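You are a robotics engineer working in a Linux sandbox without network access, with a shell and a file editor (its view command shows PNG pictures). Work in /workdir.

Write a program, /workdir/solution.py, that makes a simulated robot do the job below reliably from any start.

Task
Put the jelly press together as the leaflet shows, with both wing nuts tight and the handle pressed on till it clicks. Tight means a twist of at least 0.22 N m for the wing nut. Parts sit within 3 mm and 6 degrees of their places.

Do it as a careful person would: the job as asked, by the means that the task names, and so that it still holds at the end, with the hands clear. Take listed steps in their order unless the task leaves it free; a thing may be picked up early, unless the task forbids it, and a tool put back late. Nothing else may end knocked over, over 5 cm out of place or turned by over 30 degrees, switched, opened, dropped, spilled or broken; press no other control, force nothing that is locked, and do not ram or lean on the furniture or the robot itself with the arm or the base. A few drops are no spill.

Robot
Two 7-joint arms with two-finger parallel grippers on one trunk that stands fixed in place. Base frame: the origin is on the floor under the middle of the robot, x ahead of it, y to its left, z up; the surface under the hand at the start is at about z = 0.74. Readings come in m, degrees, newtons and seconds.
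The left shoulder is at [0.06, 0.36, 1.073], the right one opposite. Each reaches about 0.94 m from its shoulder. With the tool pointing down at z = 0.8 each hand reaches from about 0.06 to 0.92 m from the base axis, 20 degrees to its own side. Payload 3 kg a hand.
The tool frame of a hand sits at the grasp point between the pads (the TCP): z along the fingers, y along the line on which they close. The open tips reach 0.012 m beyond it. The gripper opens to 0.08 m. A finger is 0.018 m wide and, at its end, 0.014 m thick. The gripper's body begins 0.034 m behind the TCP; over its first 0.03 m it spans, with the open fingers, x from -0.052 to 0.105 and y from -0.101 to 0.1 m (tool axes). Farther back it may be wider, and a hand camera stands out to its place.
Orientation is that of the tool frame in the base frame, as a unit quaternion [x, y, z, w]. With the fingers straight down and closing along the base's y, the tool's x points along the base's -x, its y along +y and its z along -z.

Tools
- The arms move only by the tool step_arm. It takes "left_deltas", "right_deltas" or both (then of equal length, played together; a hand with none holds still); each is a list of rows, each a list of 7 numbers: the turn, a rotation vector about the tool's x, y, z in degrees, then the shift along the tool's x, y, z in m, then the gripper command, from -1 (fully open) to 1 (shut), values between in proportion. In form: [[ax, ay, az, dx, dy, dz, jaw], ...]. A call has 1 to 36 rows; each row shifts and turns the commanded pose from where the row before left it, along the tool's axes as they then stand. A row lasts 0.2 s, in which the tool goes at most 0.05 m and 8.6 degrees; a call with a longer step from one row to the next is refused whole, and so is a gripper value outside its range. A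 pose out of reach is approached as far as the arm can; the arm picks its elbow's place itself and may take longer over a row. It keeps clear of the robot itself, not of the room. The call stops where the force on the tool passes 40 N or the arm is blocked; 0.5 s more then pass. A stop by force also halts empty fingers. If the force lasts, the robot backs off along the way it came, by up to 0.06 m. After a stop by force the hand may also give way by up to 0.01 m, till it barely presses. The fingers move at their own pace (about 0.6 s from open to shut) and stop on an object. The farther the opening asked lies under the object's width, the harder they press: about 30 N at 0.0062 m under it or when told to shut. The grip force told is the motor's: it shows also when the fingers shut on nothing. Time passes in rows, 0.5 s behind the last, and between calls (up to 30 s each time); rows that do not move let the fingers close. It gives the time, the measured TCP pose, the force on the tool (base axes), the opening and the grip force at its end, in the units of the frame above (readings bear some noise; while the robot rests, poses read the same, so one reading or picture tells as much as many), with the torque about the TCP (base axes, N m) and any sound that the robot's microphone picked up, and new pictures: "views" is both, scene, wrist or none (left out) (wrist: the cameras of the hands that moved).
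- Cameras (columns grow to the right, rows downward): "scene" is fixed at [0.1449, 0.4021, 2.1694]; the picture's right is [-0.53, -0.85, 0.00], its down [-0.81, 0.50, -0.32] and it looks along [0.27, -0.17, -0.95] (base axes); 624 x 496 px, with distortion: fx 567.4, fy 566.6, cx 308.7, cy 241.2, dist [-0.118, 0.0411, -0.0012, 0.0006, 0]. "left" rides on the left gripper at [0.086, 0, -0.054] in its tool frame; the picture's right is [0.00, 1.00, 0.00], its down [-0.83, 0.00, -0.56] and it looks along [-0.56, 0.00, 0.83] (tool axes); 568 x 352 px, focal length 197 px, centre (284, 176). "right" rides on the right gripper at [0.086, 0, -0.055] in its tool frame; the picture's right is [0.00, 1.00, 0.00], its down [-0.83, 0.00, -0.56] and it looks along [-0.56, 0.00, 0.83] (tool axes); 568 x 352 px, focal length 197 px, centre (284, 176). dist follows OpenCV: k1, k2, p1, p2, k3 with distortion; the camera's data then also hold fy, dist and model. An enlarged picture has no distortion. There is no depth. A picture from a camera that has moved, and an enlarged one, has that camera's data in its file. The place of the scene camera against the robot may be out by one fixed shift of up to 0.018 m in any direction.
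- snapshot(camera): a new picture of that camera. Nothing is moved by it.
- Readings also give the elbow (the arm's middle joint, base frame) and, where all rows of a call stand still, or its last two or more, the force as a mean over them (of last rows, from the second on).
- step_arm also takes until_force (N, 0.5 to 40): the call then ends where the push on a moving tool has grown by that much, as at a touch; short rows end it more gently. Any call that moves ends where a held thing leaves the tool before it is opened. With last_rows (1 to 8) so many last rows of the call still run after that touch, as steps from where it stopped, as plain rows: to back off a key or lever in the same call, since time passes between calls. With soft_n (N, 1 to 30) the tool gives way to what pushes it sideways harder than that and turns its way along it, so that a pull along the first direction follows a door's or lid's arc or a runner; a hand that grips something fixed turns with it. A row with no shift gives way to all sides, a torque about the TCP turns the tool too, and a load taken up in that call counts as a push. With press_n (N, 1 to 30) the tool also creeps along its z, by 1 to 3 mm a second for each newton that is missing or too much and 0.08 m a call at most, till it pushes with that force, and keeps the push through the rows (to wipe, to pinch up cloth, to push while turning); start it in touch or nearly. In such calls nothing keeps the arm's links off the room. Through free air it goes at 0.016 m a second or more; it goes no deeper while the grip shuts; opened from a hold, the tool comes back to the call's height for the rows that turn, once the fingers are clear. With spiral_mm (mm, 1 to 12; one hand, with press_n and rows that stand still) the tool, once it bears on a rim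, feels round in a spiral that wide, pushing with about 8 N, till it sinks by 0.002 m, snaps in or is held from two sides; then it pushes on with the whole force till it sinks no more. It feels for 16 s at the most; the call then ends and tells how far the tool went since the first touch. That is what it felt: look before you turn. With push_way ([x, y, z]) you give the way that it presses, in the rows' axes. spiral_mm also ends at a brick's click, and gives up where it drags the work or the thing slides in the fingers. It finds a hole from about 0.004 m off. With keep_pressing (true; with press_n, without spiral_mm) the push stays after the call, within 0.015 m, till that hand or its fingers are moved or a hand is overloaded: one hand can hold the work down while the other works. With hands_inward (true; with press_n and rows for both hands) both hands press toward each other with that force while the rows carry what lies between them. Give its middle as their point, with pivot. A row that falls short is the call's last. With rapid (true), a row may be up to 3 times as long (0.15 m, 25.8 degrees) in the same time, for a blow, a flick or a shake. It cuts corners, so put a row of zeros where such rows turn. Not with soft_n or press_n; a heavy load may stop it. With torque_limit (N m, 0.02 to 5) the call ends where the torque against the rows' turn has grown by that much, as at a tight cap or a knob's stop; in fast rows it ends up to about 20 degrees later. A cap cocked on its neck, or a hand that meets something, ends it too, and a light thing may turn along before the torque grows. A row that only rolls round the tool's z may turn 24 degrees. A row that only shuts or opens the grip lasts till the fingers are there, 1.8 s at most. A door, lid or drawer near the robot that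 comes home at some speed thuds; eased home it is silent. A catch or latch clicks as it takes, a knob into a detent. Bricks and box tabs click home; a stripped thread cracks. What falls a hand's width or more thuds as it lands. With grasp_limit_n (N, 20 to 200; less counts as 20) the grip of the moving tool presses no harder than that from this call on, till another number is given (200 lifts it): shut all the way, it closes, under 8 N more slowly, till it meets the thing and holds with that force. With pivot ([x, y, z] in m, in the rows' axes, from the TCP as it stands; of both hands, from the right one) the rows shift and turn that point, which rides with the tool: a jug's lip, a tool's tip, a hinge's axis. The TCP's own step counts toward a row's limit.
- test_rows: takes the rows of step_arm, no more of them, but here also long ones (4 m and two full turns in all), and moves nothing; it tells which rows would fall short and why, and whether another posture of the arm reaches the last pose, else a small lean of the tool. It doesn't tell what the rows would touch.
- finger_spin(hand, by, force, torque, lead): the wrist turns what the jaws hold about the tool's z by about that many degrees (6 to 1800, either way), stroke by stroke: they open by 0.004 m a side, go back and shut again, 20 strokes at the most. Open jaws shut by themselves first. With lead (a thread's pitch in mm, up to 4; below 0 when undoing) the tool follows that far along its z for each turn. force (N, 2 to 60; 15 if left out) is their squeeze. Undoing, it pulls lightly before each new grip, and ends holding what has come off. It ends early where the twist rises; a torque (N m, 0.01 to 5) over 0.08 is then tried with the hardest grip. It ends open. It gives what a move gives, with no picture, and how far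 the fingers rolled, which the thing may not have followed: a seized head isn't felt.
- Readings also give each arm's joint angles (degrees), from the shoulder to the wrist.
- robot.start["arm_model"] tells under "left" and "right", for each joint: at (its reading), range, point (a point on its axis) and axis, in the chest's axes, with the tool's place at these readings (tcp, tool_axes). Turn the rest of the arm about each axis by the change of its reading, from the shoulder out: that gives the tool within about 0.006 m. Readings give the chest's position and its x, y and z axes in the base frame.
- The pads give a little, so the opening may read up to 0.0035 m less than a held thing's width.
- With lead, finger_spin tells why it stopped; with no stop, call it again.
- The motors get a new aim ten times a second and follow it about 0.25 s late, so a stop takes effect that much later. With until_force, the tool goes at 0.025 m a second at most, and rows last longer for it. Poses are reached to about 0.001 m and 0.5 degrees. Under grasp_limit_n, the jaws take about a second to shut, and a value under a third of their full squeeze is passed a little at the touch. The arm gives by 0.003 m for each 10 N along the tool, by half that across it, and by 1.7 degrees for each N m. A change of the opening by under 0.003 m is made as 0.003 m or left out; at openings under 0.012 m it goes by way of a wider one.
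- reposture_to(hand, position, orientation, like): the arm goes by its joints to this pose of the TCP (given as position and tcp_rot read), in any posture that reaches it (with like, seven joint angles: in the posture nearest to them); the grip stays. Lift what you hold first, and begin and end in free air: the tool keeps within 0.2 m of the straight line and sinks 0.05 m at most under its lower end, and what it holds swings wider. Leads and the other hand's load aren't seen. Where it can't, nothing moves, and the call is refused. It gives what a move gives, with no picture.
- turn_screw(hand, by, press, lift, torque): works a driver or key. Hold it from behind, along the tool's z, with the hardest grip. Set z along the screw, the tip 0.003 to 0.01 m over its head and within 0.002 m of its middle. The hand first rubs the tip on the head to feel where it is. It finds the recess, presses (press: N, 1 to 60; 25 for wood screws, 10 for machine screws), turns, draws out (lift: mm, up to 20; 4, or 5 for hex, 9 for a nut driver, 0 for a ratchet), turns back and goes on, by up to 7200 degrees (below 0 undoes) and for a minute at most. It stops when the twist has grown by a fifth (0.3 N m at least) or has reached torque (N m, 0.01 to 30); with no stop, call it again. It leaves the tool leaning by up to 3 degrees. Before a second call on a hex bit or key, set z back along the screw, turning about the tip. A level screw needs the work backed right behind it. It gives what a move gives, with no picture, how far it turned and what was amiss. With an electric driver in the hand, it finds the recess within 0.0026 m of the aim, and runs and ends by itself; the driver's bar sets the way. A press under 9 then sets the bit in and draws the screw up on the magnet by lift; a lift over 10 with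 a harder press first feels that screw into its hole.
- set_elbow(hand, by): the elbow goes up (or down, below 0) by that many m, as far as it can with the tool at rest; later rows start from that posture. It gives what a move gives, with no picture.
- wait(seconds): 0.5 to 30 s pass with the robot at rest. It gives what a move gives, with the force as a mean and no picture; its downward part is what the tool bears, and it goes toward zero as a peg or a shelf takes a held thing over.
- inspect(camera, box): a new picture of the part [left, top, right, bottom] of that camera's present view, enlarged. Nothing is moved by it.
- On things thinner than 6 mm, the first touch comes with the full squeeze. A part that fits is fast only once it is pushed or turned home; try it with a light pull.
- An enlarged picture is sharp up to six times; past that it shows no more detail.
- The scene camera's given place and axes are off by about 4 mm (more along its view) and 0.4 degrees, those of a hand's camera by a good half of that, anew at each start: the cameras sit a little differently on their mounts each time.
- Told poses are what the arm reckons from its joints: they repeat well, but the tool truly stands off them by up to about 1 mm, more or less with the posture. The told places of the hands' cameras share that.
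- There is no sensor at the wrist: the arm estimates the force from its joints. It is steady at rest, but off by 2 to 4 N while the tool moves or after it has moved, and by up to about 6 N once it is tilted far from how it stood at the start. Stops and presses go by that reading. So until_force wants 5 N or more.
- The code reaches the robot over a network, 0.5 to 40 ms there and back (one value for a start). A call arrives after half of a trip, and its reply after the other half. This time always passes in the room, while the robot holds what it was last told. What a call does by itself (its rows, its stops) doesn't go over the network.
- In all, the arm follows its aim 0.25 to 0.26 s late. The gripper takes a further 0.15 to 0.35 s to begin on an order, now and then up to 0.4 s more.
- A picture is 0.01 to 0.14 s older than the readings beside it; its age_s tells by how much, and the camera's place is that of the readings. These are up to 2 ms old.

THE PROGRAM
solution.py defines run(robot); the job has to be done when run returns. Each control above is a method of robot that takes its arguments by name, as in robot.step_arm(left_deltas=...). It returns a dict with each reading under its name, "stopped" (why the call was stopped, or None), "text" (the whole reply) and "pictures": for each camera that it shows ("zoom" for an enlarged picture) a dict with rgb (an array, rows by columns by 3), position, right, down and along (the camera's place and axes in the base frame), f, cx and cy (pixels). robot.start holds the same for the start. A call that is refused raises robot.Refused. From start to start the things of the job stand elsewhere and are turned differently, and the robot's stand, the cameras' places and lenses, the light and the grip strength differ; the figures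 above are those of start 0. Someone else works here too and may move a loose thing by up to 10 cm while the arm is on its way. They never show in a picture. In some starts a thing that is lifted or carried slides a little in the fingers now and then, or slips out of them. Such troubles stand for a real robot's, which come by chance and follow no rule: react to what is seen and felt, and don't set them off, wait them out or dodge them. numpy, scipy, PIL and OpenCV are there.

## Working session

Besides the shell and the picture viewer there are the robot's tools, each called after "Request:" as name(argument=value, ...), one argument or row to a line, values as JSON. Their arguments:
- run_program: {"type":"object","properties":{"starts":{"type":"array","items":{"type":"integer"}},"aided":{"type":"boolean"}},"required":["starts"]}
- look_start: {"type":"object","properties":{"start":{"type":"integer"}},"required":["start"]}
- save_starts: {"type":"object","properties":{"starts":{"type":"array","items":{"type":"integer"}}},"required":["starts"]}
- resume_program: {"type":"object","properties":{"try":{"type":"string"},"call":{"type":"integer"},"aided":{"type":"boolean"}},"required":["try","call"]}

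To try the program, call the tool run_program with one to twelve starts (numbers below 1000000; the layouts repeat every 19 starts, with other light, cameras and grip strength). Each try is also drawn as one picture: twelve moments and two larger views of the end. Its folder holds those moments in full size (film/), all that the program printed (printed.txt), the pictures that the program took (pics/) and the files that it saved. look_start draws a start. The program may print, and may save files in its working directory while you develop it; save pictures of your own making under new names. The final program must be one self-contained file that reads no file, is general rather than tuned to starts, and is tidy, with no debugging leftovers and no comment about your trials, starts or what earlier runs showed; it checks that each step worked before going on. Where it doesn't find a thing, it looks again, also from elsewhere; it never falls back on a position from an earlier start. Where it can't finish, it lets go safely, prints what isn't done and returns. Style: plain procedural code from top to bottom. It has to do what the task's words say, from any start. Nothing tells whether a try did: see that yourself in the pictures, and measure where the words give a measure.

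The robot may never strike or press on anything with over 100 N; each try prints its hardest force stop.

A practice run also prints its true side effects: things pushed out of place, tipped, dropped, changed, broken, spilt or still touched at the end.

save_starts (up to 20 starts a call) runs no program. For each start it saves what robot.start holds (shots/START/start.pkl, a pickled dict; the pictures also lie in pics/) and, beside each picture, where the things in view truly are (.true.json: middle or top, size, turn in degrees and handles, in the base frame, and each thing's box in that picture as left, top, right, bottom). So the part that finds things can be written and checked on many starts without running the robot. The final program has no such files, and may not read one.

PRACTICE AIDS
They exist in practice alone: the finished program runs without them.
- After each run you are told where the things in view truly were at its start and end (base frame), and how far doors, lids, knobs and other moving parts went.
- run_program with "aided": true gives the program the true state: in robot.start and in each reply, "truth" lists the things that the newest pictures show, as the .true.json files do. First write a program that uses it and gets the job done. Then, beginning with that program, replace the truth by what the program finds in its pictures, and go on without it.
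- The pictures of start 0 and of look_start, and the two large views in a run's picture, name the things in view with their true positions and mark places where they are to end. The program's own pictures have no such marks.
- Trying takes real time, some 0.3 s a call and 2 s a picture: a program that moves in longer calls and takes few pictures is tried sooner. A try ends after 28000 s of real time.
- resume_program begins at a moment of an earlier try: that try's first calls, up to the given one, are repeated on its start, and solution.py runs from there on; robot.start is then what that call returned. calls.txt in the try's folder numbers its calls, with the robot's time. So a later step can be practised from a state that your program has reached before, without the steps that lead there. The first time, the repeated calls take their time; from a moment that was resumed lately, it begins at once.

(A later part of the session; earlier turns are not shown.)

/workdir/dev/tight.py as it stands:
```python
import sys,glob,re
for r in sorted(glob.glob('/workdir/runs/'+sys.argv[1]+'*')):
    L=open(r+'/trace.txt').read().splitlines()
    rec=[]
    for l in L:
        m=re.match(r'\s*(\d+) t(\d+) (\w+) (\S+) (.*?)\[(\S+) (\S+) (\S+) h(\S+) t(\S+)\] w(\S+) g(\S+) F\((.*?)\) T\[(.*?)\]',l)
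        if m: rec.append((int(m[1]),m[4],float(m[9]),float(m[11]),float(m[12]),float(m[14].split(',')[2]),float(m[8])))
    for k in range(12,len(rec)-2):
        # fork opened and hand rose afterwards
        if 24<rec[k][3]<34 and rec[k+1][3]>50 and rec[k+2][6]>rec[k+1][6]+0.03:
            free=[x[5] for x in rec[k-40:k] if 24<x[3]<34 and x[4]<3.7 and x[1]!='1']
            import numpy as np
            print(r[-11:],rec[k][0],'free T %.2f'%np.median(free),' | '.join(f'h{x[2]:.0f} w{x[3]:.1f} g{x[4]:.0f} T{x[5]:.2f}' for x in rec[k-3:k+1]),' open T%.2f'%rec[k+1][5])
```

Request:
run_program(
  starts=[200,201,202,203,204,205,206,207,208,209,210,211],
  aided=true,
)

```text
start 200: the program ran to its end; ended at 1176 s after 640 calls; force stops 0; side effects: none; picture: runs/041_start200/film.png
truly, at the start (base frame, m): press base middle [0.541, 0.05, 0.852], turned -80.0 degrees; juice cup middle [0.377, 0.344, 0.763], turned 8.0 degrees; juice pan middle [0.55, 0.326, 0.752], turned -173.0 degrees; oak stave middle [0.37, -0.142, 0.794], turned -1.0 degrees; oak stave middle [0.369, -0.204, 0.794], turned -1.0 degrees; oak stave middle [0.368, -0.266, 0.794], turned -1.0 degrees; oak stave middle [0.368, -0.328, 0.794], turned -1.0 degrees; oak stave middle [0.43, -0.143, 0.794], turned -1.0 degrees; oak stave middle [0.429, -0.205, 0.794], turned -1.0 degrees; oak stave middle [0.428, -0.267, 0.794], turned -1.0 degrees; oak stave middle [0.428, -0.329, 0.794], turned -1.0 degrees; basket hoop middle [0.537, -0.189, 0.748], turned -114.0 degrees; press ram middle [0.627, 0.515, 0.788], turned 42.0 degrees; cross beam middle [0.53, -0.501, 0.757], turned -161.0 degrees; wing nut middle [0.378, 0.26, 0.749], turned -99.0 degrees; wing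 nut middle [0.526, -0.301, 0.749], turned -56.0 degrees
truly, at the end (base frame, m): press base middle [0.541, 0.051, 0.852], turned -80.0 degrees; juice cup middle [0.461, 0.037, 0.774], turned -131.0 degrees; juice pan middle [0.564, 0.054, 0.816], turned -80.0 degrees; oak stave middle [0.54, 0.084, 0.856], turned 145.0 degrees; oak stave middle [0.616, 0.029, 0.856], turned 145.0 degrees; oak stave middle [0.624, 0.065, 0.856], turned 10.0 degrees; oak stave middle [0.532, 0.049, 0.856], turned 10.0 degrees; oak stave middle [0.551, 0.018, 0.856], turned 55.0 degrees; oak stave middle [0.605, 0.095, 0.856], turned 54.0 degrees; oak stave middle [0.57, 0.103, 0.856], turned -80.0 degrees; oak stave middle [0.586, 0.01, 0.856], turned 100.0 degrees; basket hoop middle [0.578, 0.056, 0.892], turned -80.0 degrees; press ram middle [0.578, 0.057, 0.868], turned -8.0 degrees; cross beam middle [0.578, 0.057, 0.961], turned -80.0 degrees; wing nut middle [0.561, 0.151, 0.965], turned -79.0 degrees; wing nut middle [0.593, -0.037, 0.965], turned -89.0 degrees
The press is put together.

start 201: the program ran to its end; ended at 1329 s after 722 calls; force stops 0; side effects: none; picture: runs/041_start201/film.png
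truly, at the start (base frame, m): press base middle [0.572, 0.166, 0.852], turned -179.0 degrees; juice cup middle [0.595, 0.48, 0.763], turned 80.0 degrees; juice pan middle [0.771, 0.415, 0.752], turned 86.0 degrees; oak stave middle [0.515, -0.001, 0.794], turned 4.0 degrees; oak stave middle [0.519, -0.063, 0.794], turned 4.0 degrees; oak stave middle [0.523, -0.125, 0.794], turned 4.0 degrees; oak stave middle [0.527, -0.187, 0.794], turned 4.0 degrees; oak stave middle [0.575, 0.003, 0.794], turned 4.0 degrees; oak stave middle [0.579, -0.059, 0.794], turned 4.0 degrees; oak stave middle [0.583, -0.121, 0.794], turned 4.0 degrees; oak stave middle [0.587, -0.183, 0.794], turned 4.0 degrees; basket hoop middle [0.711, -0.092, 0.748], turned -169.0 degrees; press ram middle [0.502, 0.381, 0.788], turned 98.0 degrees; cross beam middle [0.623, -0.201, 0.757], turned 17.0 degrees; wing nut middle [0.459, 0.483, 0.749], turned -27.0 degrees; wing nut middle [0.65, -0.389, 0.749], turned -8.0 degrees
truly, at the end (base frame, m): press base middle [0.572, 0.166, 0.852], turned -179.0 degrees; juice cup middle [0.57, 0.247, 0.774], turned 128.0 degrees; juice pan middle [0.573, 0.143, 0.816], turned -179.0 degrees; oak stave middle [0.574, 0.083, 0.856], turned -89.0 degrees; oak stave middle [0.54, 0.096, 0.856], turned 46.0 degrees; oak stave middle [0.539, 0.162, 0.856], turned 136.0 degrees; oak stave middle [0.526, 0.129, 0.856], turned 1.0 degrees; oak stave middle [0.572, 0.176, 0.857], turned -89.0 degrees; oak stave middle [0.606, 0.163, 0.856], turned 46.0 degrees; oak stave middle [0.606, 0.097, 0.856], turned -44.0 degrees; oak stave middle [0.62, 0.13, 0.856], turned -179.0 degrees; basket hoop middle [0.573, 0.13, 0.892], turned -180.0 degrees; press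 ram middle [0.574, 0.131, 0.868], turned 130.0 degrees; cross beam middle [0.572, 0.129, 0.961], turned 1.0 degrees; wing nut middle [0.477, 0.128, 0.965], turned -104.0 degrees; wing nut middle [0.667, 0.131, 0.965], turned -120.0 degrees
Looking again: the ram slipped out of the fingers.
The press is put together.

start 202: the program ran to its end; ended at 1163 s after 636 calls; force stops 0; side effects: none; picture: runs/041_start202/film.png
truly, at the start (base frame, m): press base middle [0.593, 0.152, 0.852], turned -175.0 degrees; juice cup middle [0.398, 0.105, 0.763], turned -114.0 degrees; juice pan middle [0.548, 0.408, 0.752], turned 84.0 degrees; oak stave middle [0.325, -0.065, 0.794], turned 6.0 degrees; oak stave middle [0.331, -0.127, 0.794], turned 6.0 degrees; oak stave middle [0.338, -0.188, 0.794], turned 6.0 degrees; oak stave middle [0.345, -0.25, 0.794], turned 6.0 degrees; oak stave middle [0.384, -0.059, 0.794], turned 6.0 degrees; oak stave middle [0.391, -0.12, 0.794], turned 6.0 degrees; oak stave middle [0.398, -0.182, 0.794], turned 6.0 degrees; oak stave middle [0.405, -0.244, 0.794], turned 6.0 degrees; basket hoop middle [0.528, -0.143, 0.748], turned -108.0 degrees; press ram middle [0.627, 0.598, 0.788], turned 56.0 degrees; cross beam middle [0.658, -0.361, 0.782], turned 145.0 degrees; wing nut middle [0.385, 0.251, 0.749], turned 169.0 degrees; wing nut middle [0.318, 0.157, 0.749], turned -55.0 degrees
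truly, at the end (base frame, m): press base middle [0.592, 0.152, 0.852], turned -174.0 degrees; juice cup middle [0.583, 0.233, 0.774], turned 70.0 degrees; juice pan middle [0.594, 0.129, 0.816], turned -174.0 degrees; oak stave middle [0.6, 0.069, 0.856], turned 96.0 degrees; oak stave middle [0.565, 0.079, 0.856], turned 51.0 degrees; oak stave middle [0.548, 0.111, 0.856], turned 6.0 degrees; oak stave middle [0.591, 0.162, 0.856], turned 96.0 degrees; oak stave middle [0.559, 0.145, 0.856], turned 140.0 degrees; oak stave middle [0.631, 0.086, 0.856], turned 140.0 degrees; oak stave middle [0.625, 0.151, 0.856], turned 51.0 degrees; oak stave middle [0.642, 0.12, 0.856], turned -174.0 degrees; basket hoop middle [0.595, 0.115, 0.892], turned -85.0 degrees; press ram middle [0.594, 0.115, 0.868], turned 7.0 degrees; cross beam middle [0.596, 0.115, 0.961], turned -174.0 degrees; wing nut middle [0.69, 0.125, 0.965], turned -55.0 degrees; wing nut middle [0.501, 0.106, 0.965], turned -98.0 degrees
The press is put together.

start 203: the program ran to its end; ended at 1193 s after 640 calls; force stops 0; side effects: none; picture: runs/041_start203/film.png
truly, at the start (base frame, m): press base middle [0.59, 0.085, 0.852], turned -92.0 degrees; juice cup middle [0.4, 0.401, 0.763], turned -88.0 degrees; juice pan middle [0.566, 0.335, 0.752], turned 166.0 degrees; oak stave middle [0.337, -0.002, 0.794], turned -5.0 degrees; oak stave middle [0.332, -0.064, 0.794], turned -5.0 degrees; oak stave middle [0.326, -0.126, 0.794], turned -5.0 degrees; oak stave middle [0.321, -0.188, 0.794], turned -5.0 degrees; oak stave middle [0.397, -0.008, 0.794], turned -5.0 degrees; oak stave middle [0.391, -0.069, 0.794], turned -5.0 degrees; oak stave middle [0.386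, -0.131, 0.794], turned -5.0 degrees; oak stave middle [0.381, -0.193, 0.794], turned -5.0 degrees; basket hoop middle [0.523, -0.115, 0.748], turned -90.0 degrees; press ram middle [0.344, 0.557, 0.788], turned -89.0 degrees; cross beam middle [0.433, -0.405, 0.781], turned -178.0 degrees; wing nut middle [0.584, 0.589, 0.749], turned -15.0 degrees; wing nut middle [0.466, -0.214, 0.749], turned -108.0 degrees
truly, at the end (base frame, m): press base middle [0.59, 0.085, 0.852], turned -92.0 degrees; juice cup middle [0.509, 0.087, 0.774], turned 104.0 degrees; juice pan middle [0.613, 0.085, 0.816], turned -91.0 degrees; oak stave middle [0.579, 0.085, 0.856], turned -2.0 degrees; oak stave middle [0.594, 0.119, 0.856], turned 134.0 degrees; oak stave middle [0.659, 0.05, 0.856], turned 134.0 degrees; oak stave middle [0.673, 0.083, 0.856], turned -2.0 degrees; oak stave middle [0.592, 0.052, 0.856], turned 43.0 degrees; oak stave middle [0.66, 0.116, 0.856], turned 44.0 degrees; oak stave middle [0.627, 0.131, 0.856], turned -91.0 degrees; oak stave middle [0.625, 0.037, 0.856], turned 89.0 degrees; basket hoop middle [0.626, 0.084, 0.892], turned -136.0 degrees; press ram middle [0.627, 0.083, 0.868], turned 174.0 degrees; cross beam middle [0.626, 0.083, 0.961], turned -92.0 degrees; wing nut middle [0.63, 0.179, 0.965], turned 17.0 degrees; wing nut middle [0.624, -0.011, 0.965], turned -85.0 degrees
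Looking again: the nut isn't between the fingers.
The press is put together.

start 204: the program ran to its end; ended at 1237 s after 670 calls; force stops 0; side effects: none; picture: runs/041_start204/film.png
truly, at the start (base frame, m): press base middle [0.477, 0.081, 0.852], turned 176.0 degrees; juice cup middle [0.309, 0.283, 0.763], turned 79.0 degrees; juice pan middle [0.483, 0.52, 0.752], turned -40.0 degrees; oak stave middle [0.336, -0.092, 0.794], turned -7.0 degrees; oak stave middle [0.328, -0.153, 0.794], turned -7.0 degrees; oak stave middle [0.321, -0.215, 0.794], turned -7.0 degrees; oak stave middle [0.313, -0.276, 0.794], turned -7.0 degrees; oak stave middle [0.395, -0.099, 0.794], turned -7.0 degrees; oak stave middle [0.388, -0.16, 0.794], turned -7.0 degrees; oak stave middle [0.38, -0.222, 0.794], turned -7.0 degrees; oak stave middle [0.373, -0.283, 0.794], turned -7.0 degrees; basket hoop middle [0.525, -0.133, 0.748], turned 18.0 degrees; press ram middle [0.689, 0.519, 0.788], turned 99.0 degrees; cross beam middle [0.565, -0.393, 0.757], turned 42.0 degrees; wing nut middle [0.593, 0.324, 0.749], turned -89.0 degrees; wing nut middle [0.683, -0.177, 0.749], turned -133.0 degrees
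truly, at the end (base frame, m): press base middle [0.477, 0.081, 0.852], turned 176.0 degrees; juice cup middle [0.484, 0.163, 0.774], turned 117.0 degrees; juice pan middle [0.475, 0.059, 0.816], turned 175.0 degrees; oak stave middle [0.51, 0.076, 0.856], turned 40.0 degrees; oak stave middle [0.437, 0.015, 0.856], turned 40.0 degrees; oak stave middle [0.427, 0.049, 0.856], turned -5.0 degrees; oak stave middle [0.477, 0.092, 0.856], turned 85.0 degrees; oak stave middle [0.444, 0.081, 0.856], turned -50.0 degrees; oak stave middle [0.504, 0.009, 0.856], turned 130.0 degrees; oak stave middle [0.52, 0.041, 0.856], turned 175.0 degrees; oak stave middle [0.469, -0.002, 0.856], turned 85.0 degrees; basket hoop middle [0.473, 0.045, 0.892], turned 130.0 degrees; press ram middle [0.474, 0.045, 0.868], turned 44.0 degrees; cross beam middle [0.475, 0.045, 0.961], turned 176.0 degrees; wing nut middle [0.379, 0.052, 0.965], turned -91.0 degrees; wing nut middle [0.569, 0.037, 0.965], turned -99.0 degrees
Looking again: the nut isn't between the fingers.
The press is put together.

start 205: the program ran to its end; ended at 1337 s after 706 calls; force stops 0; side effects: none; picture: runs/041_start205/film.png
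truly, at the start (base frame, m): press base middle [0.557, -0.006, 0.852], turned 5.0 degrees; juice cup middle [0.523, 0.394, 0.763], turned -166.0 degrees; juice pan middle [0.677, 0.255, 0.752], turned 175.0 degrees; oak stave middle [0.425, -0.22, 0.794], turned 13.0 degrees; oak stave middle [0.439, -0.28, 0.794], turned 13.0 degrees; oak stave middle [0.453, -0.341, 0.794], turned 13.0 degrees; oak stave middle [0.467, -0.401, 0.794], turned 13.0 degrees; oak stave middle [0.484, -0.206, 0.794], turned 13.0 degrees; oak stave middle [0.498, -0.267, 0.794], turned 13.0 degrees; oak stave middle [0.511, -0.327, 0.794], turned 13.0 degrees; oak stave middle [0.525, -0.388, 0.794], turned 13.0 degrees; basket hoop middle [0.623, -0.215, 0.748], turned -90.0 degrees; press ram middle [0.649, 0.464, 0.788], turned 60.0 degrees; cross beam middle [0.567, -0.493, 0.781], turned -180.0 degrees; wing nut middle [0.547, 0.233, 0.749], turned -123.0 degrees; wing nut middle [0.695, -0.356, 0.749], turned -173.0 degrees
truly, at the end (base frame, m): press base middle [0.557, -0.006, 0.852], turned 5.0 degrees; juice cup middle [0.564, -0.086, 0.774], turned 133.0 degrees; juice pan middle [0.555, 0.018, 0.816], turned 5.0 degrees; oak stave middle [0.523, -0.005, 0.856], turned 50.0 degrees; oak stave middle [0.583, 0.067, 0.856], turned 50.0 degrees; oak stave middle [0.558, -0.016, 0.856], turned 95.0 degrees; oak stave middle [0.549, 0.078, 0.856], turned 96.0 degrees; oak stave middle [0.59, 0.001, 0.856], turned 141.0 degrees; oak stave middle [0.517, 0.061, 0.856], turned 140.0 degrees; oak stave middle [0.507, 0.027, 0.856], turned 5.0 degrees; oak stave middle [0.6, 0.036, 0.856], turned -175.0 degrees; basket hoop middle [0.554, 0.031, 0.892], turned -130.0 degrees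; press ram middle [0.553, 0.031, 0.868], turned 8.0 degrees; cross beam middle [0.554, 0.03, 0.961], turned 5.0 degrees; wing nut middle [0.459, 0.022, 0.965], turned -119.0 degrees; wing nut middle [0.649, 0.039, 0.965], turned -120.0 degrees
Looking again: the right hand didn't get through.
Looking again: the nut slipped out of the fingers.
The press is put together.

start 206: the program ran to its end; ended at 1786 s after 902 calls; force stops 0; side effects: none; picture: runs/041_start206/film.png
truly, at the start (base frame, m): press base middle [0.508, 0.035, 0.852], turned -69.0 degrees; juice cup middle [0.513, 0.35, 0.763], turned 99.0 degrees; juice pan middle [0.659, 0.289, 0.752], turned -90.0 degrees; oak stave middle [0.398, -0.185, 0.794], turned -5.0 degrees; oak stave middle [0.393, -0.247, 0.794], turned -5.0 degrees; oak stave middle [0.387, -0.309, 0.794], turned -5.0 degrees; oak stave middle [0.382, -0.371, 0.794], turned -5.0 degrees; oak stave middle [0.458, -0.191, 0.794], turned -5.0 degrees; oak stave middle [0.453, -0.253, 0.794], turned -5.0 degrees; oak stave middle [0.447, -0.314, 0.794], turned -5.0 degrees; oak stave middle [0.441, -0.376, 0.794], turned -5.0 degrees; basket hoop middle [0.596, -0.253, 0.748], turned -87.0 degrees; press ram middle [0.407, 0.265, 0.788], turned 175.0 degrees; cross beam middle [0.631, -0.464, 0.793], turned -27.0 degrees; wing nut middle [0.82, 0.452, 0.749], turned -99.0 degrees; wing nut middle [0.708, -0.097, 0.749], turned -19.0 degrees
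truly, at the end (base frame, m): press base middle [0.509, 0.033, 0.852], turned -68.0 degrees; juice cup middle [0.433, 0.002, 0.774], turned -33.0 degrees; juice pan middle [0.53, 0.042, 0.816], turned -68.0 degrees; oak stave middle [0.5, 0.065, 0.856], turned -23.0 degrees; oak stave middle [0.586, 0.029, 0.856], turned -23.0 degrees; oak stave middle [0.586, 0.064, 0.856], turned 22.0 degrees; oak stave middle [0.499, 0.029, 0.856], turned 22.0 degrees; oak stave middle [0.525, 0.003, 0.856], turned 67.0 degrees; oak stave middle [0.561, 0.09, 0.856], turned 67.0 degrees; oak stave middle [0.525, 0.09, 0.856], turned -68.0 degrees; oak stave middle [0.561, 0.004, 0.856], turned 112.0 degrees; basket hoop middle [0.543, 0.046, 0.892], turned -23.0 degrees; press ram middle [0.543, 0.046, 0.868], turned 163.0 degrees; cross beam middle [0.544, 0.047, 0.961], turned -68.0 degrees; wing nut middle [0.508, 0.135, 0.965], turned -76.0 degrees; wing nut middle [0.578, -0.041, 0.965], turned -5.0 degrees
Looking again: the stave slipped out of the fingers.
Looking again: the stave isn't as it was.
Looking again: the stave isn't as it was.
Looking again: the stave isn't as it was.
Looking again: the stave isn't as it was.
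Looking again: the stave isn't as it was.
Looking again: the left hand didn't get through.
Looking again: the nut slipped out of the fingers.
Looking again: the nut slipped out of the fingers.
The press is put together.

start 207: the program ran to its end; ended at 1235 s after 659 calls; force stops 0; side effects: none; picture: runs/041_start207/film.png
truly, at the start (base frame, m): press base middle [0.513, 0.002, 0.852], turned -89.0 degrees; juice cup middle [0.357, 0.456, 0.763], turned -105.0 degrees; juice pan middle [0.565, 0.226, 0.752], turned -99.0 degrees; oak stave middle [0.31, -0.179, 0.794], turned 1.0 degrees; oak stave middle [0.311, -0.241, 0.794], turned 1.0 degrees; oak stave middle [0.313, -0.303, 0.794], turned 1.0 degrees; oak stave middle [0.314, -0.365, 0.794], turned 1.0 degrees; oak stave middle [0.37, -0.177, 0.794], turned 1.0 degrees; oak stave middle [0.371, -0.239, 0.794], turned 1.0 degrees; oak stave middle [0.373, -0.301, 0.794], turned 1.0 degrees; oak stave middle [0.374, -0.363, 0.794], turned 1.0 degrees; basket hoop middle [0.526, -0.246, 0.748], turned -59.0 degrees; press ram middle [0.57, 0.449, 0.788], turned -52.0 degrees; cross beam middle [0.732, -0.538, 0.757], turned -163.0 degrees; wing nut middle [0.396, 0.168, 0.749], turned 101.0 degrees; wing nut middle [0.703, -0.069, 0.749], turned 108.0 degrees
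truly, at the end (base frame, m): press base middle [0.513, 0.002, 0.852], turned -89.0 degrees; juice cup middle [0.432, 0.001, 0.774], turned 92.0 degrees; juice pan middle [0.537, 0.001, 0.816], turned -90.0 degrees; oak stave middle [0.517, 0.035, 0.856], turned 135.0 degrees; oak stave middle [0.597, 0.002, 0.856], turned 1.0 degrees; oak stave middle [0.55, 0.048, 0.856], turned -90.0 degrees; oak stave middle [0.503, 0.001, 0.856], turned 0.0 degrees; oak stave middle [0.517, -0.032, 0.856], turned 45.0 degrees; oak stave middle [0.583, 0.035, 0.856], turned 45.0 degrees; oak stave middle [0.584, -0.032, 0.856], turned 135.0 degrees; oak stave middle [0.551, -0.046, 0.856], turned 90.0 degrees; basket hoop middle [0.55, 0.001, 0.892], turned 0.0 degrees; press ram middle [0.551, 0.0, 0.868], turned -67.0 degrees; cross beam middle [0.55, 0.003, 0.961], turned 91.0 degrees; wing nut middle [0.549, 0.097, 0.965], turned 92.0 degrees; wing nut middle [0.551, -0.093, 0.965], turned 63.0 degrees
Looking again: the ram isn't between the fingers.
The press is put together.

start 208: the program ran to its end; ended at 1291 s after 675 calls; force stops 0; side effects: none; picture: runs/041_start208/film.png
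truly, at the start (base frame, m): press base middle [0.63, 0.001, 0.852], turned 177.0 degrees; juice cup middle [0.8, 0.164, 0.763], turned -4.0 degrees; juice pan middle [0.543, 0.273, 0.752], turned 109.0 degrees; oak stave middle [0.511, -0.186, 0.794], turned -1.0 degrees; oak stave middle [0.511, -0.248, 0.794], turned -1.0 degrees; oak stave middle [0.51, -0.31, 0.794], turned -1.0 degrees; oak stave middle [0.509, -0.372, 0.794], turned -1.0 degrees; oak stave middle [0.571, -0.187, 0.794], turned -1.0 degrees; oak stave middle [0.571, -0.249, 0.794], turned -1.0 degrees; oak stave middle [0.57, -0.311, 0.794], turned -1.0 degrees; oak stave middle [0.569, -0.373, 0.794], turned -1.0 degrees; basket hoop middle [0.731, -0.241, 0.748], turned -112.0 degrees; press ram middle [0.648, 0.479, 0.788], turned 95.0 degrees; cross beam middle [0.664, -0.529, 0.781], turned 160.0 degrees; wing nut middle [0.762, 0.263, 0.749], turned -133.0 degrees; wing nut middle [0.701, -0.39, 0.749], turned 5.0 degrees
truly, at the end (base frame, m): press base middle [0.63, 0.0, 0.852], turned 176.0 degrees; juice cup middle [0.635, 0.082, 0.774], turned -80.0 degrees; juice pan middle [0.629, -0.023, 0.816], turned 177.0 degrees; oak stave middle [0.581, -0.034, 0.856], turned -3.0 degrees; oak stave middle [0.675, -0.039, 0.856], turned 177.0 degrees; oak stave middle [0.597, -0.002, 0.856], turned -49.0 degrees; oak stave middle [0.626, -0.084, 0.856], turned 87.0 degrees; oak stave middle [0.593, -0.068, 0.856], turned 42.0 degrees; oak stave middle [0.631, 0.01, 0.856], turned 87.0 degrees; oak stave middle [0.66, -0.072, 0.856], turned -48.0 degrees; oak stave middle [0.663, -0.006, 0.856], turned 42.0 degrees; basket hoop middle [0.628, -0.037, 0.892], turned -93.0 degrees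; press ram middle [0.627, -0.038, 0.868], turned 43.0 degrees; cross beam middle [0.629, -0.036, 0.961], turned 176.0 degrees; wing nut middle [0.723, -0.042, 0.965], turned 57.0 degrees; wing nut middle [0.533, -0.03, 0.965], turned -41.0 degrees
Looking again: the stave slipped out of the fingers.
The press is put together.

start 209: the program ran to its end; ended at 1343 s after 723 calls; force stops 0; side effects: none; picture: runs/041_start209/film.png
truly, at the start (base frame, m): press base middle [0.729, 0.16, 0.852], turned -89.0 degrees; juice cup middle [0.495, 0.428, 0.763], turned 120.0 degrees; juice pan middle [0.759, 0.42, 0.752], turned -174.0 degrees; oak stave middle [0.475, -0.057, 0.794], turned 2.0 degrees; oak stave middle [0.478, -0.119, 0.794], turned 2.0 degrees; oak stave middle [0.48, -0.181, 0.794], turned 2.0 degrees; oak stave middle [0.482, -0.243, 0.794], turned 2.0 degrees; oak stave middle [0.535, -0.055, 0.794], turned 2.0 degrees; oak stave middle [0.538, -0.117, 0.794], turned 2.0 degrees; oak stave middle [0.54, -0.179, 0.794], turned 2.0 degrees; oak stave middle [0.542, -0.241, 0.794], turned 2.0 degrees; basket hoop middle [0.72, -0.066, 0.748], turned -105.0 degrees; press ram middle [0.511, 0.549, 0.788], turned 83.0 degrees; cross beam middle [0.7, -0.316, 0.793], turned -41.0 degrees; wing nut middle [0.859, 0.561, 0.749], turned -10.0 degrees; wing nut middle [0.667, -0.177, 0.749], turned 37.0 degrees
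truly, at the end (base frame, m): press base middle [0.729, 0.16, 0.852], turned -89.0 degrees; juice cup middle [0.648, 0.158, 0.774], turned 76.0 degrees; juice pan middle [0.752, 0.16, 0.816], turned -89.0 degrees; oak stave middle [0.732, 0.193, 0.856], turned 136.0 degrees; oak stave middle [0.799, 0.127, 0.856], turned 136.0 degrees; oak stave middle [0.766, 0.113, 0.856], turned 91.0 degrees; oak stave middle [0.765, 0.207, 0.856], turned 90.0 degrees; oak stave middle [0.733, 0.126, 0.856], turned 45.0 degrees; oak stave middle [0.799, 0.193, 0.856], turned 46.0 degrees; oak stave middle [0.813, 0.16, 0.856], turned 0.0 degrees; oak stave middle [0.719, 0.159, 0.856], turned 0.0 degrees; basket hoop middle [0.766, 0.16, 0.892], turned -135.0 degrees; press ram middle [0.765, 0.159, 0.868], turned 29.0 degrees; cross beam middle [0.766, 0.161, 0.961], turned -89.0 degrees; wing nut middle [0.768, 0.066, 0.965], turned -97.0 degrees; wing nut middle [0.764, 0.256, 0.965], turned -56.0 degrees
The press is put together.

start 210: the program ran to its end; ended at 1160 s after 619 calls; force stops 0; side effects: none; picture: runs/041_start210/film.png
truly, at the start (base frame, m): press base middle [0.652, 0.0, 0.852], turned -90.0 degrees; juice cup middle [0.481, 0.051, 0.763], turned 46.0 degrees; juice pan middle [0.718, 0.27, 0.752], turned 155.0 degrees; oak stave middle [0.488, -0.168, 0.794], turned -2.0 degrees; oak stave middle [0.486, -0.23, 0.794], turned -2.0 degrees; oak stave middle [0.483, -0.292, 0.794], turned -2.0 degrees; oak stave middle [0.481, -0.354, 0.794], turned -2.0 degrees; oak stave middle [0.548, -0.17, 0.794], turned -2.0 degrees; oak stave middle [0.545, -0.232, 0.794], turned -2.0 degrees; oak stave middle [0.543,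 -0.294, 0.794], turned -2.0 degrees; oak stave middle [0.541, -0.356, 0.794], turned -2.0 degrees; basket hoop middle [0.679, -0.21, 0.748], turned -85.0 degrees; press ram middle [0.546, 0.275, 0.788], turned -159.0 degrees; cross beam middle [0.747, -0.475, 0.781], turned -169.0 degrees; wing nut middle [0.73, 0.462, 0.749], turned 149.0 degrees; wing nut middle [0.752, -0.329, 0.749], turned -134.0 degrees
truly, at the end (base frame, m): press base middle [0.652, 0.0, 0.852], turned -90.0 degrees; juice cup middle [0.571, 0.0, 0.774], turned 30.0 degrees; juice pan middle [0.674, 0.0, 0.816], turned -90.0 degrees; oak stave middle [0.688, 0.047, 0.856], turned -90.0 degrees; oak stave middle [0.721, 0.033, 0.856], turned 45.0 degrees; oak stave middle [0.735, 0.0, 0.856], turned 0.0 degrees; oak stave middle [0.641, 0.0, 0.856], turned 0.0 degrees; oak stave middle [0.721, -0.033, 0.856], turned -45.0 degrees; oak stave middle [0.688, -0.047, 0.856], turned 90.0 degrees; oak stave middle [0.655, 0.033, 0.856], turned -45.0 degrees; oak stave middle [0.655, -0.033, 0.856], turned -135.0 degrees; basket hoop middle [0.688, -0.001, 0.892], turned -45.0 degrees; press ram middle [0.689, 0.0, 0.868], turned 169.0 degrees; cross beam middle [0.688, -0.001, 0.961], turned -90.0 degrees; wing nut middle [0.688, 0.095, 0.965], turned -71.0 degrees; wing nut middle [0.688, -0.095, 0.965], turned 56.0 degrees
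The press is put together.

start 211: the program ran to its end; ended at 1160 s after 615 calls; force stops 0; side effects: none; picture: runs/041_start211/film.png
truly, at the start (base frame, m): press base middle [0.604, 0.183, 0.852], turned 1.0 degrees; juice cup middle [0.422, 0.246, 0.763], turned -16.0 degrees; juice pan middle [0.542, 0.465, 0.752], turned -13.0 degrees; oak stave middle [0.37, -0.036, 0.794], turned 11.0 degrees; oak stave middle [0.382, -0.097, 0.794], turned 11.0 degrees; oak stave middle [0.394, -0.157, 0.794], turned 11.0 degrees; oak stave middle [0.405, -0.218, 0.794], turned 11.0 degrees; oak stave middle [0.429, -0.024, 0.794], turned 11.0 degrees; oak stave middle [0.441, -0.085, 0.794], turned 11.0 degrees; oak stave middle [0.452, -0.146, 0.794], turned 11.0 degrees; oak stave middle [0.464, -0.207, 0.794], turned 11.0 degrees; basket hoop middle [0.574, -0.111, 0.748], turned -98.0 degrees; press ram middle [0.384, 0.449, 0.788], turned -7.0 degrees; cross beam middle [0.73, -0.219, 0.781], turned 96.0 degrees; wing nut middle [0.712, 0.407, 0.749], turned -29.0 degrees; wing nut middle [0.344, -0.317, 0.749], turned 120.0 degrees
truly, at the end (base frame, m): press base middle [0.604, 0.183, 0.852], turned 1.0 degrees; juice cup middle [0.605, 0.101, 0.774], turned 32.0 degrees; juice pan middle [0.604, 0.205, 0.816], turned 0.0 degrees; oak stave middle [0.604, 0.172, 0.856], turned 90.0 degrees; oak stave middle [0.637, 0.252, 0.856], turned 45.0 degrees; oak stave middle [0.571, 0.185, 0.856], turned 45.0 degrees; oak stave middle [0.604, 0.266, 0.856], turned 90.0 degrees; oak stave middle [0.637, 0.185, 0.856], turned 135.0 degrees; oak stave middle [0.571, 0.252, 0.856], turned -45.0 degrees; oak stave middle [0.557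, 0.218, 0.856], turned 1.0 degrees; oak stave middle [0.651, 0.219, 0.856], turned 180.0 degrees; basket hoop middle [0.604, 0.219, 0.892], turned -45.0 degrees; press ram middle [0.606, 0.218, 0.868], turned -38.0 degrees; cross beam middle [0.604, 0.22, 0.961], turned 1.0 degrees; wing nut middle [0.699, 0.221, 0.965], turned -64.0 degrees; wing nut middle [0.509, 0.218, 0.965], turned -60.0 degrees
The press is put together.
```

```bash
cd /workdir; python dev/tight.py 041 2>&1 | tail -30; for s in 203 204 205 206 207; do echo == $s; grep -B4 -A3 -E "SETBACK" runs/041_start$s/log.txt | grep -v TRUTH | cut -c1-150 | head -70; done
```

```text
numpy/_core/fromnumeric.py:3860: RuntimeWarning: Mean of empty slice.
  return _methods._mean(a, axis=axis, dtype=dtype,
numpy/_core/_methods.py:144: RuntimeWarning: invalid value encountered in scalar divide
  ret = ret.dtype.type(ret / rcount)
41_start200 445 free T 0.08 h-117 w26.0 g0 T0.22 | h-119 w24.5 g11 T0.56 | h-121 w24.4 g10 T0.60 | h-123 w24.4 g11 T0.61  open T0.13
41_start200 599 free T 0.08 h-126 w24.6 g10 T0.56 | h-128 w24.6 g9 T0.54 | h-131 w24.6 g10 T0.58 | h-133 w24.6 g10 T0.70  open T0.11
41_start201 511 free T -0.01 h-163 w27.3 g12 T0.57 | h-164 w27.0 g18 T1.07 | h-166 w27.3 g19 T1.17 | h-169 w27.6 g20 T1.21  open T-0.04
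41_start202 442 free T 0.08 h65 w29.9 g13 T0.30 | h62 w30.1 g14 T0.36 | h60 w30.1 g14 T0.26 | h57 w30.1 g13 T0.33  open T0.09
41_start202 598 free T 0.01 h43 w25.1 g13 T0.61 | h41 w24.4 g30 T1.13 | h39 w24.4 g31 T1.24 | h37 w24.4 g30 T1.30  open T0.05
41_start203 429 free T 0.06 h-21 w24.7 g10 T0.49 | h-23 w24.7 g9 T0.52 | h-26 w24.7 g10 T0.54 | h-28 w24.7 g10 T0.61  open T0.04
41_start203 602 free T 0.08 h57 w24.2 g8 T0.58 | h55 w24.4 g9 T0.53 | h52 w24.7 g10 T0.55 | h50 w25.0 g10 T0.67  open T0.03
41_start204 452 free T -0.15 h41 w25.6 g14 T0.26 | h39 w26.0 g15 T0.79 | h37 w26.0 g34 T1.02 | h35 w25.8 g34 T1.16  open T-0.10
41_start204 631 free T -0.12 h52 w24.7 g8 T0.32 | h49 w24.7 g8 T0.34 | h47 w24.7 g9 T0.30 | h45 w24.9 g9 T0.53  open T-0.09
41_start205 461 free T 0.13 h-163 w27.4 g19 T0.97 | h-164 w27.8 g19 T1.43 | h-166 w27.8 g21 T1.54 | h-169 w28.1 g22 T1.52  open T0.10
41_start205 668 free T 0.07 h21 w25.2 g8 T0.65 | h19 w25.5 g8 T0.64 | h16 w25.5 g9 T0.59 | h14 w25.9 g9 T0.71  open T0.02
41_start206 535 free T nan h115 w54.0 g0 T-0.07 | h70 w54.0 g0 T-0.06 | h70 w54.0 g0 T0.09 | h-135 w29.7 g0 T0.20  open T-0.01
41_start206 557 free T 0.14 h-106 w17.4 g20 T0.09 | h-106 w17.4 g20 T0.08 | h-106 w30.2 g0 T0.07 | h-106 w30.2 g0 T0.07  open T0.09
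41_start206 710 free T -0.03 h64 w25.5 g8 T0.51 | h61 w25.5 g9 T0.58 | h59 w25.8 g10 T0.61 | h57 w26.0 g10 T0.67  open T-0.03
41_start206 867 free T 0.11 h137 w24.4 g8 T0.30 | h135 w24.6 g9 T0.59 | h132 w24.9 g10 T0.69 | h130 w25.2 g10 T0.77  open T0.11
41_start207 480 free T 0.03 h-125 w24.2 g8 T0.48 | h-127 w24.2 g8 T0.54 | h-130 w24.2 g8 T0.51 | h-132 w24.5 g9 T0.61  open T-0.06
41_start208 496 free T 0.06 h-161 w24.4 g11 T0.41 | h-163 w24.4 g11 T0.52 | h-165 w24.7 g10 T0.62 | h-168 w24.7 g11 T0.65  open T0.12
41_start208 617 free T 0.05 h-79 w25.2 g9 T0.28 | h-81 w25.2 g9 T0.44 | h-84 w25.2 g10 T0.55 | h-86 w25.2 g10 T0.61  open T-0.11
41_start208 621 free T 0.05 h-86 w25.2 g10 T0.61 | h-87 w54.3 g0 T-0.11 | h-87 w54.3 g0 T-0.03 | h-135 w28.3 g0 T0.10  open T0.00
41_start209 507 free T 0.01 h86 w24.0 g7 T0.34 | h84 w24.3 g8 T0.54 | h81 w24.5 g10 T0.57 | h79 w24.8 g10 T0.65  open T-0.01
41_start209 529 free T -0.01 h-2 w16.7 g18 T0.10 | h-2 w16.7 g18 T0.17 | h-2 w33.7 g0 T0.18 | h-2 w33.7 g0 T-0.05  open T-0.02
41_start209 659 free T 0.05 h42 w30.6 g4 T-0.06 | h39 w25.2 g13 T0.34 | h37 w25.7 g15 T0.85 | h35 w26.9 g19 T1.32  open T0.02
41_start210 442 free T 0.04 h71 w24.5 g8 T0.42 | h69 w24.5 g8 T0.48 | h67 w24.5 g8 T0.56 | h64 w24.5 g8 T0.61  open T-0.02
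41_start210 582 free T 0.12 h-164 w24.0 g11 T0.45 | h-166 w24.5 g12 T1.05 | h-167 w25.0 g14 T1.15 | h-170 w25.3 g16 T1.26  open T0.15
41_start211 434 free T -0.06 h83 w24.4 g9 T0.33 | h81 w24.4 g9 T0.28 | h78 w24.4 g8 T0.43 | h76 w24.4 g9 T0.47  open T-0.07
41_start211 579 free T -0.03 h77 w24.8 g7 T0.46 | h74 w25.2 g8 T0.58 | h72 w25.2 g9 T0.53 | h70 w25.5 g10 T0.65  open T0.02
== 203
 432   seated 0.91 (-0.4 0.4 -0.4 0.3 1.0 -71.9)
 432 PLAN nut 19.75 left 41.60 3.56 False [0.4662 -0.2132 0.7578 h162 t164]
 437 look_at nut 1.73 0.91 (0.4 -1.6 -2.8 -1.0 -0.1 0.5)
 440   between 0.02 (-1.8 0.6 0.1 -0.1 -0.3 0.3)
 440 SETBACK the nut isn't between the fingers
 455 search nut 1.49 1.00 [0.5601 -0.2353 0.7541 h-70 t125]
 456   zoomed 1.74 0.97 [0.5601 -0.2368 0.7542 h-67 t124]
 456 PLAN nut 26.71 left 41.60 2.39 False [0.5487 -0.2417 0.7568 h23 t155]
== 204
 455   seated 0.98 (1.0 0.5 -0.5 0.3 -0.9 86.1)
 455 PLAN nut 23.11 left 41.60 1.00 False [0.5875 0.3233 0.7541 h-179 t179]
 459 look_at nut 1.78 0.94 (0.4 -1.4 -0.5 -0.6 0.8 -4.7)
 463   between 0.01 (2.4 0.3 0.4 -0.1 0.6 0.0)
 463 SETBACK the nut isn't between the fingers
 478 search nut 1.44 1.00 [0.5500 0.2930 0.7543 h-59 t124]
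 479   zoomed 1.70 0.93 [0.5494 0.2945 0.7486 h-46 t89]
 479 PLAN nut 30.92 left 16.00 4.14 False [0.5454 0.2871 0.7565 h134 t175]
== 205
 489 look_at nut 1.68 0.89 (-1.7 1.8 -1.2 -0.7 0.4 -0.7)
 492   between 0.83 (0.7 -1.3 -0.8 0.2 -0.4 0.0)
 493 gripped nut 41.60 41.10 (-0.2 -0.7 -0.7 -0.0 -0.0 -0.1)
 495   STOP stopped in row 7 (right hand): the held thing left the tool; the commanded pose is now the measured one
 495 SETBACK the right hand didn't get through
 496 SETBACK the nut slipped out of the fingers
 511 search handle 1.64 0.97 [0.7393 -0.2106 0.7399 h132 t0]
 511 search nut 1.15 0.85 [0.4510 0.1775 0.7400 h35 t0]
 512   zoomed 1.23 0.70 [0.4507 0.1780 0.7401 h45 t4]
== 206
 221   own 0.85 (0.1 0.1 0.0 0.0 -0.0 0.1)
 224   between 0.91 (0.0 -0.2 0.2 -0.3 0.1 0.1)
 225 gripped stave 8.00 7.30 (-0.0 0.0 -0.2 -0.2 -0.2 0.2)
 227   STOP stopped in row 5 (right hand): the held thing left the tool; the commanded pose is now the measured one
 227 SETBACK the stave slipped out of the fingers
 242 search stave 1.27 0.84 [0.3687 -0.3688 0.7570 h1 t0]
 243   zoomed 1.27 0.84 [0.3687 -0.3688 0.7570 h1 t0]
 250 hunt stave 9.43 0.68 [0.3703 -0.3698 0.7508 h-5 t0] 246 248 250
 250 PLAN stave 6.27 right 8.00 0.56 True [0.3703 -0.3698 0.8339 h-95 t150]
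 254 look_at stave 0.62 0.37 (-1.7 9.9 0.0 -0.0 0.0 4.5)
 254   leaning 0.44 (-1.5 1.0 0.9 -0.1 2.1 0.9)
 254   again 1.16 0.55 (-1.8 166.4 -4.0 68.4 69.8 -68.4)
 254 SETBACK the stave isn't as it was
 276 hunt stave 9.42 0.71 [0.3702 -0.3696 0.7509 h175 t0] 272 274 276
 276 PLAN stave 7.61 left 8.00 0.56 True [0.3702 -0.3696 0.8339 h85 t150]
 282 look_at stave 0.71 0.37 (1.4 9.5 0.3 -0.0 0.0 -5.6)
 282   again 0.71 0.37 (1.4 9.5 0.3 -0.0 0.0 -5.6)
 282 SETBACK the stave isn't as it was
 303 hunt stave 9.85 0.67 [0.3701 -0.3697 0.7508 h175 t0] 299 301 303
 303 PLAN stave 7.80 right 8.00 0.56 True [0.3700 -0.3697 0.8339 h85 t150]
 307 look_at stave 0.62 0.34 (3.0 4.1 0.3 -0.0 -0.0 -3.7)
 307   leaning 0.51 (3.5 0.4 3.7 0.5 -2.3 -1.5)
 307   again 0.62 0.51 (3.5 0.4 3.7 0.5 -2.3 -1.5)
 307 SETBACK the stave isn't as it was
 329 hunt stave 9.38 0.70 [0.3701 -0.3699 0.7507 h-5 t0] 325 327 329
 329 PLAN stave 7.98 right 8.00 0.56 True [0.3701 -0.3699 0.8339 h-95 t150]
 333 look_at stave 0.62 0.26 (-1.2 7.5 0.2 0.0 0.0 7.6)
 333   leaning 0.37 (0.9 1.8 6.4 -0.4 -0.7 2.3)
 333   again 0.62 0.37 (0.9 1.8 6.4 -0.4 -0.7 2.3)
 333 SETBACK the stave isn't as it was
 356 hunt stave 9.35 0.68 [0.3700 -0.3703 0.7508 h174 t0] 352 354 356
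 356 PLAN stave 9.61 right 8.00 0.56 True [0.3700 -0.3703 0.8339 h-96 t150]
 360 look_at stave 0.70 0.42 (1.2 -10.9 -0.1 -0.0 -0.0 4.0)
 360   leaning 0.42 (-0.2 -2.1 4.2 3.0 0.3 -1.2)
 360   again 0.70 0.42 (-0.2 -2.1 4.2 3.0 0.3 -1.2)
 360 SETBACK the stave isn't as it was
 382 hunt stave 9.74 0.71 [0.3702 -0.3705 0.7506 h174 t0] 378 380 382
 382 PLAN stave 10.48 right 29.00 0.64 False [0.3702 -0.3705 0.8329 h174 t165]
 385 look_at stave 0.42 0.38 (0.9 -0.4 0.5 -0.0 -0.0 0.4)
--
 496 look_at nut 1.75 0.90 (-0.9 -1.3 4.6 -0.5 0.2 0.0)
 499   between 0.73 (0.5 0.5 0.4 1.4 0.1 -0.2)
 500 gripped nut 41.60 41.20 (-0.6 -1.2 0.1 -0.0 0.3 -0.3)
 502   STOP stopped in row 6 (left hand): the held thing left the tool; the commanded pose is now the measured one
 502 SETBACK the left hand didn't get through
 503 SETBACK the nut slipped out of the fingers
 517 search nut 1.39 1.00 [0.9158 0.4660 0.7400 h17 t0]
 518   zoomed 1.65 0.93 [0.9129 0.4615 0.7400 h14 t1]
 527 hunt nut 16.95 0.98 [0.9088 0.4643 0.7401 h14 t0] 523 525 527
--
 565   between 0.89 (-0.5 0.2 -0.3 -0.2 0.1 -0.2)
 566 gripped nut 41.60 41.20 (-0.3 1.0 -0.2 -0.1 0.0 -0.1)
 568   STOP stopped in row 7 (left hand): the held thing left the tool; the commanded pose is now the measured one
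 568   HEARD heard: thud
 568 SETBACK the nut slipped out of the fingers
 582 search nut 1.39 0.99 [0.4546 0.3972 0.7401 h144 t2]
 583   zoomed 1.75 0.98 [0.4557 0.3967 0.7399 h150 t1]
 592 hunt nut 17.94 0.97 [0.4527 0.3980 0.7397 h149 t0] 588 590 592
== 207
 287   seated 0.94 (-0.5 0.1 -1.6 -0.2 0.4 0.2)
 287 PLAN ram 0.62 left 24.00 0.00 True [0.5697 0.4497 0.8314 h-166 t180]
 292 look_at ram 1.71 0.87 (1.8 -0.1 -0.6 0.1 -0.6 -2.4)
 295   between 0.11 (1.0 -1.7 1.2 -0.2 1.0 -0.0)
 295 SETBACK the ram isn't between the fingers
 309 search ram 1.70 0.97 [0.5210 0.4371 0.7403 h-2 t0]
 309 PLAN ram 1.04 left 24.00 0.14 True [0.5210 0.4371 0.8332 h133 t165]
 314 look_at ram 1.72 0.86 (-0.0 -0.0 0.3 -0.5 -0.4 -3.0)
```

```bash
cd /workdir; cat parts/h_move.py
```

```text
# ---------------------------------------------------------------- moving

class Setback(Exception):
    """Something didn't work and has to be looked at again."""


def tool_pose(job, arm):
    axes = Rotation.from_quat(job.now[arm.side + "_tcp_rot"]).as_matrix()
    return frame(job.now[arm.side + "_position"] + axes @ arm.pivot, axes)


def joint_angles(job, arm):
    return np.array(job.now[arm.side + "_joint angles"])


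def grip_force(job, arm):
    return job.now[arm.side + "_grip_force"]


def opening(job, arm):
    return job.now[arm.side + "_width"]


def command(job, arm, control, **arguments):
    """Calls a control that moves an arm, and keeps track of what its hand holds."""
    job.now.update(control(**arguments))
    trace(job, arm, control, arguments)  #DEV
    job.sounds += [line for line in job.now["text"].splitlines() if line.startswith("heard")]
    if arm.load:
        arm.load.pose = tool_pose(job, arm) @ arm.grip
        if opening(job, arm) < 0.001:
            lost, arm.load, arm.aim = arm.load, None, None
            lost.pose, lost.found, lost.fell = arm.origin[0], False, tool_pose(job, arm)
            raise Setback(f"the {lost.kind.name} slipped out of the fingers")
    return job.now["stopped"]


def play(job, arm, rows, **options):
    return command(job, arm, job.robot.step_arm, **{arm.side + "_deltas": rows}, pivot=arm.pivot.tolist(), views="none", **options)


def slide_to(job, arm, goal, step=0.03, **options):
    """Moves the tool straight to a pose. Gives the reason if it was stopped."""
    here = tool_pose(job, arm)
    if arm.aim is not None:  # rows go on from the last aim, round which the readings scatter
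        here = arm.aim @ to_pose(to_twist(inverse(arm.aim) @ here) / 3)
    way = to_twist(inverse(here) @ goal)
    count = min(36, math.ceil(max(np.linalg.norm(way[:3]) / step, np.linalg.norm(way[3:]) / 7, 1)))
    rows = [[*way[3:] / count, *apply(turn(*-way[3:] * k / count), way[:3] / count), arm.jaw] for k in range(count)]
    stop = play(job, arm, np.array(rows).tolist(), **options)
    arm.aim = None if stop or apart(tool_pose(job, arm), goal)[0] > 0.004 else goal
    return stop


def go_to(job, arm, goal, step=0.03, **options):
    stop = slide_to(job, arm, goal, step, **options)
    distance, angle = apart(tool_pose(job, arm), goal)
    if stop or distance > 0.008 or angle > 6:
        raise Setback(f"the {arm.side} hand didn't get through")


def rise(job, arm, height, step=0.02):
    go_to(job, arm, shift(z=height) @ tool_pose(job, arm), step)


def wrist_angle(job, arm):
    """How far the last joint is from the middle of its range, counted about the tool's z."""
    return (joint_angles(job, arm)[6] - arm.limits[6].mean()) * round(arm.axes[6] @ arm.tool[:3, 2])


def roll(job, arm, angle, step=8.5, **options):
    """Turns the tool about its z. Gives the reason if it was stopped."""
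    count = min(36, math.ceil(abs(angle) / step + 0.001))
    stop = play(job, arm, [[0, 0, float(np.clip(angle / count, -8.5, 8.5)), 0, 0, 0, arm.jaw]] * count, **options)
    arm.aim = None if stop or arm.aim is None else arm.aim @ turn(z=angle)
    return stop


def set_jaws(job, arm, width, force=200):
    arm.jaw = float(np.clip(1 - width / 0.04, -1, 1))
    for _ in range(2):
        if not play(job, arm, [[0, 0, 0, 0, 0, 0, arm.jaw]], grasp_limit_n=force):
            break


def swing_to(job, arm, angles):
    """Goes to some joint angles. Where the robot won't, the tool goes the same way and leaves the elbow to it."""
    poses, arm.aim = chain(arm, np.linspace(joint_angles(job, arm), angles, 5)[1:])[0], None
    try:
        if command(job, arm, job.robot.reposture_to, hand=arm.side, position=poses[-1, :3, 3].tolist(), like=angles.tolist(),
                   orientation=Rotation.from_matrix(poses[-1, :3, :3]).as_quat().tolist()):
            raise Setback(f"the {arm.side} arm was stopped on its way")
    except job.robot.Refused:
        say("  REFUSED", angles, poses[-1])  #DEV
        for pose in poses:
            go_to(job, arm, pose)


def travel(job, arm, goal, down=True):
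    """Goes up, across and down to a pose, with the other arm out of the way."""
    for other in job.arms:
        if other is not arm and apart(tool_pose(job, other), other.park)[0] > 0.03:
            travel_alone(job, other, other.park, True)
    job.goal = arm, goal
    travel_alone(job, arm, goal, down)


def travel_alone(job, arm, goal, down):
    first, *stops = route(job, arm, goal)
    height = chain(arm, first[None])[0][0, 2, 3] - tool_pose(job, arm)[2, 3]
    if height > 0.004:
        rise(job, arm, height)
    for angles in stops:
        swing_to(job, arm, angles)
    if down and apart(tool_pose(job, arm), goal)[0] > 0.004:
        go_to(job, arm, goal)
```

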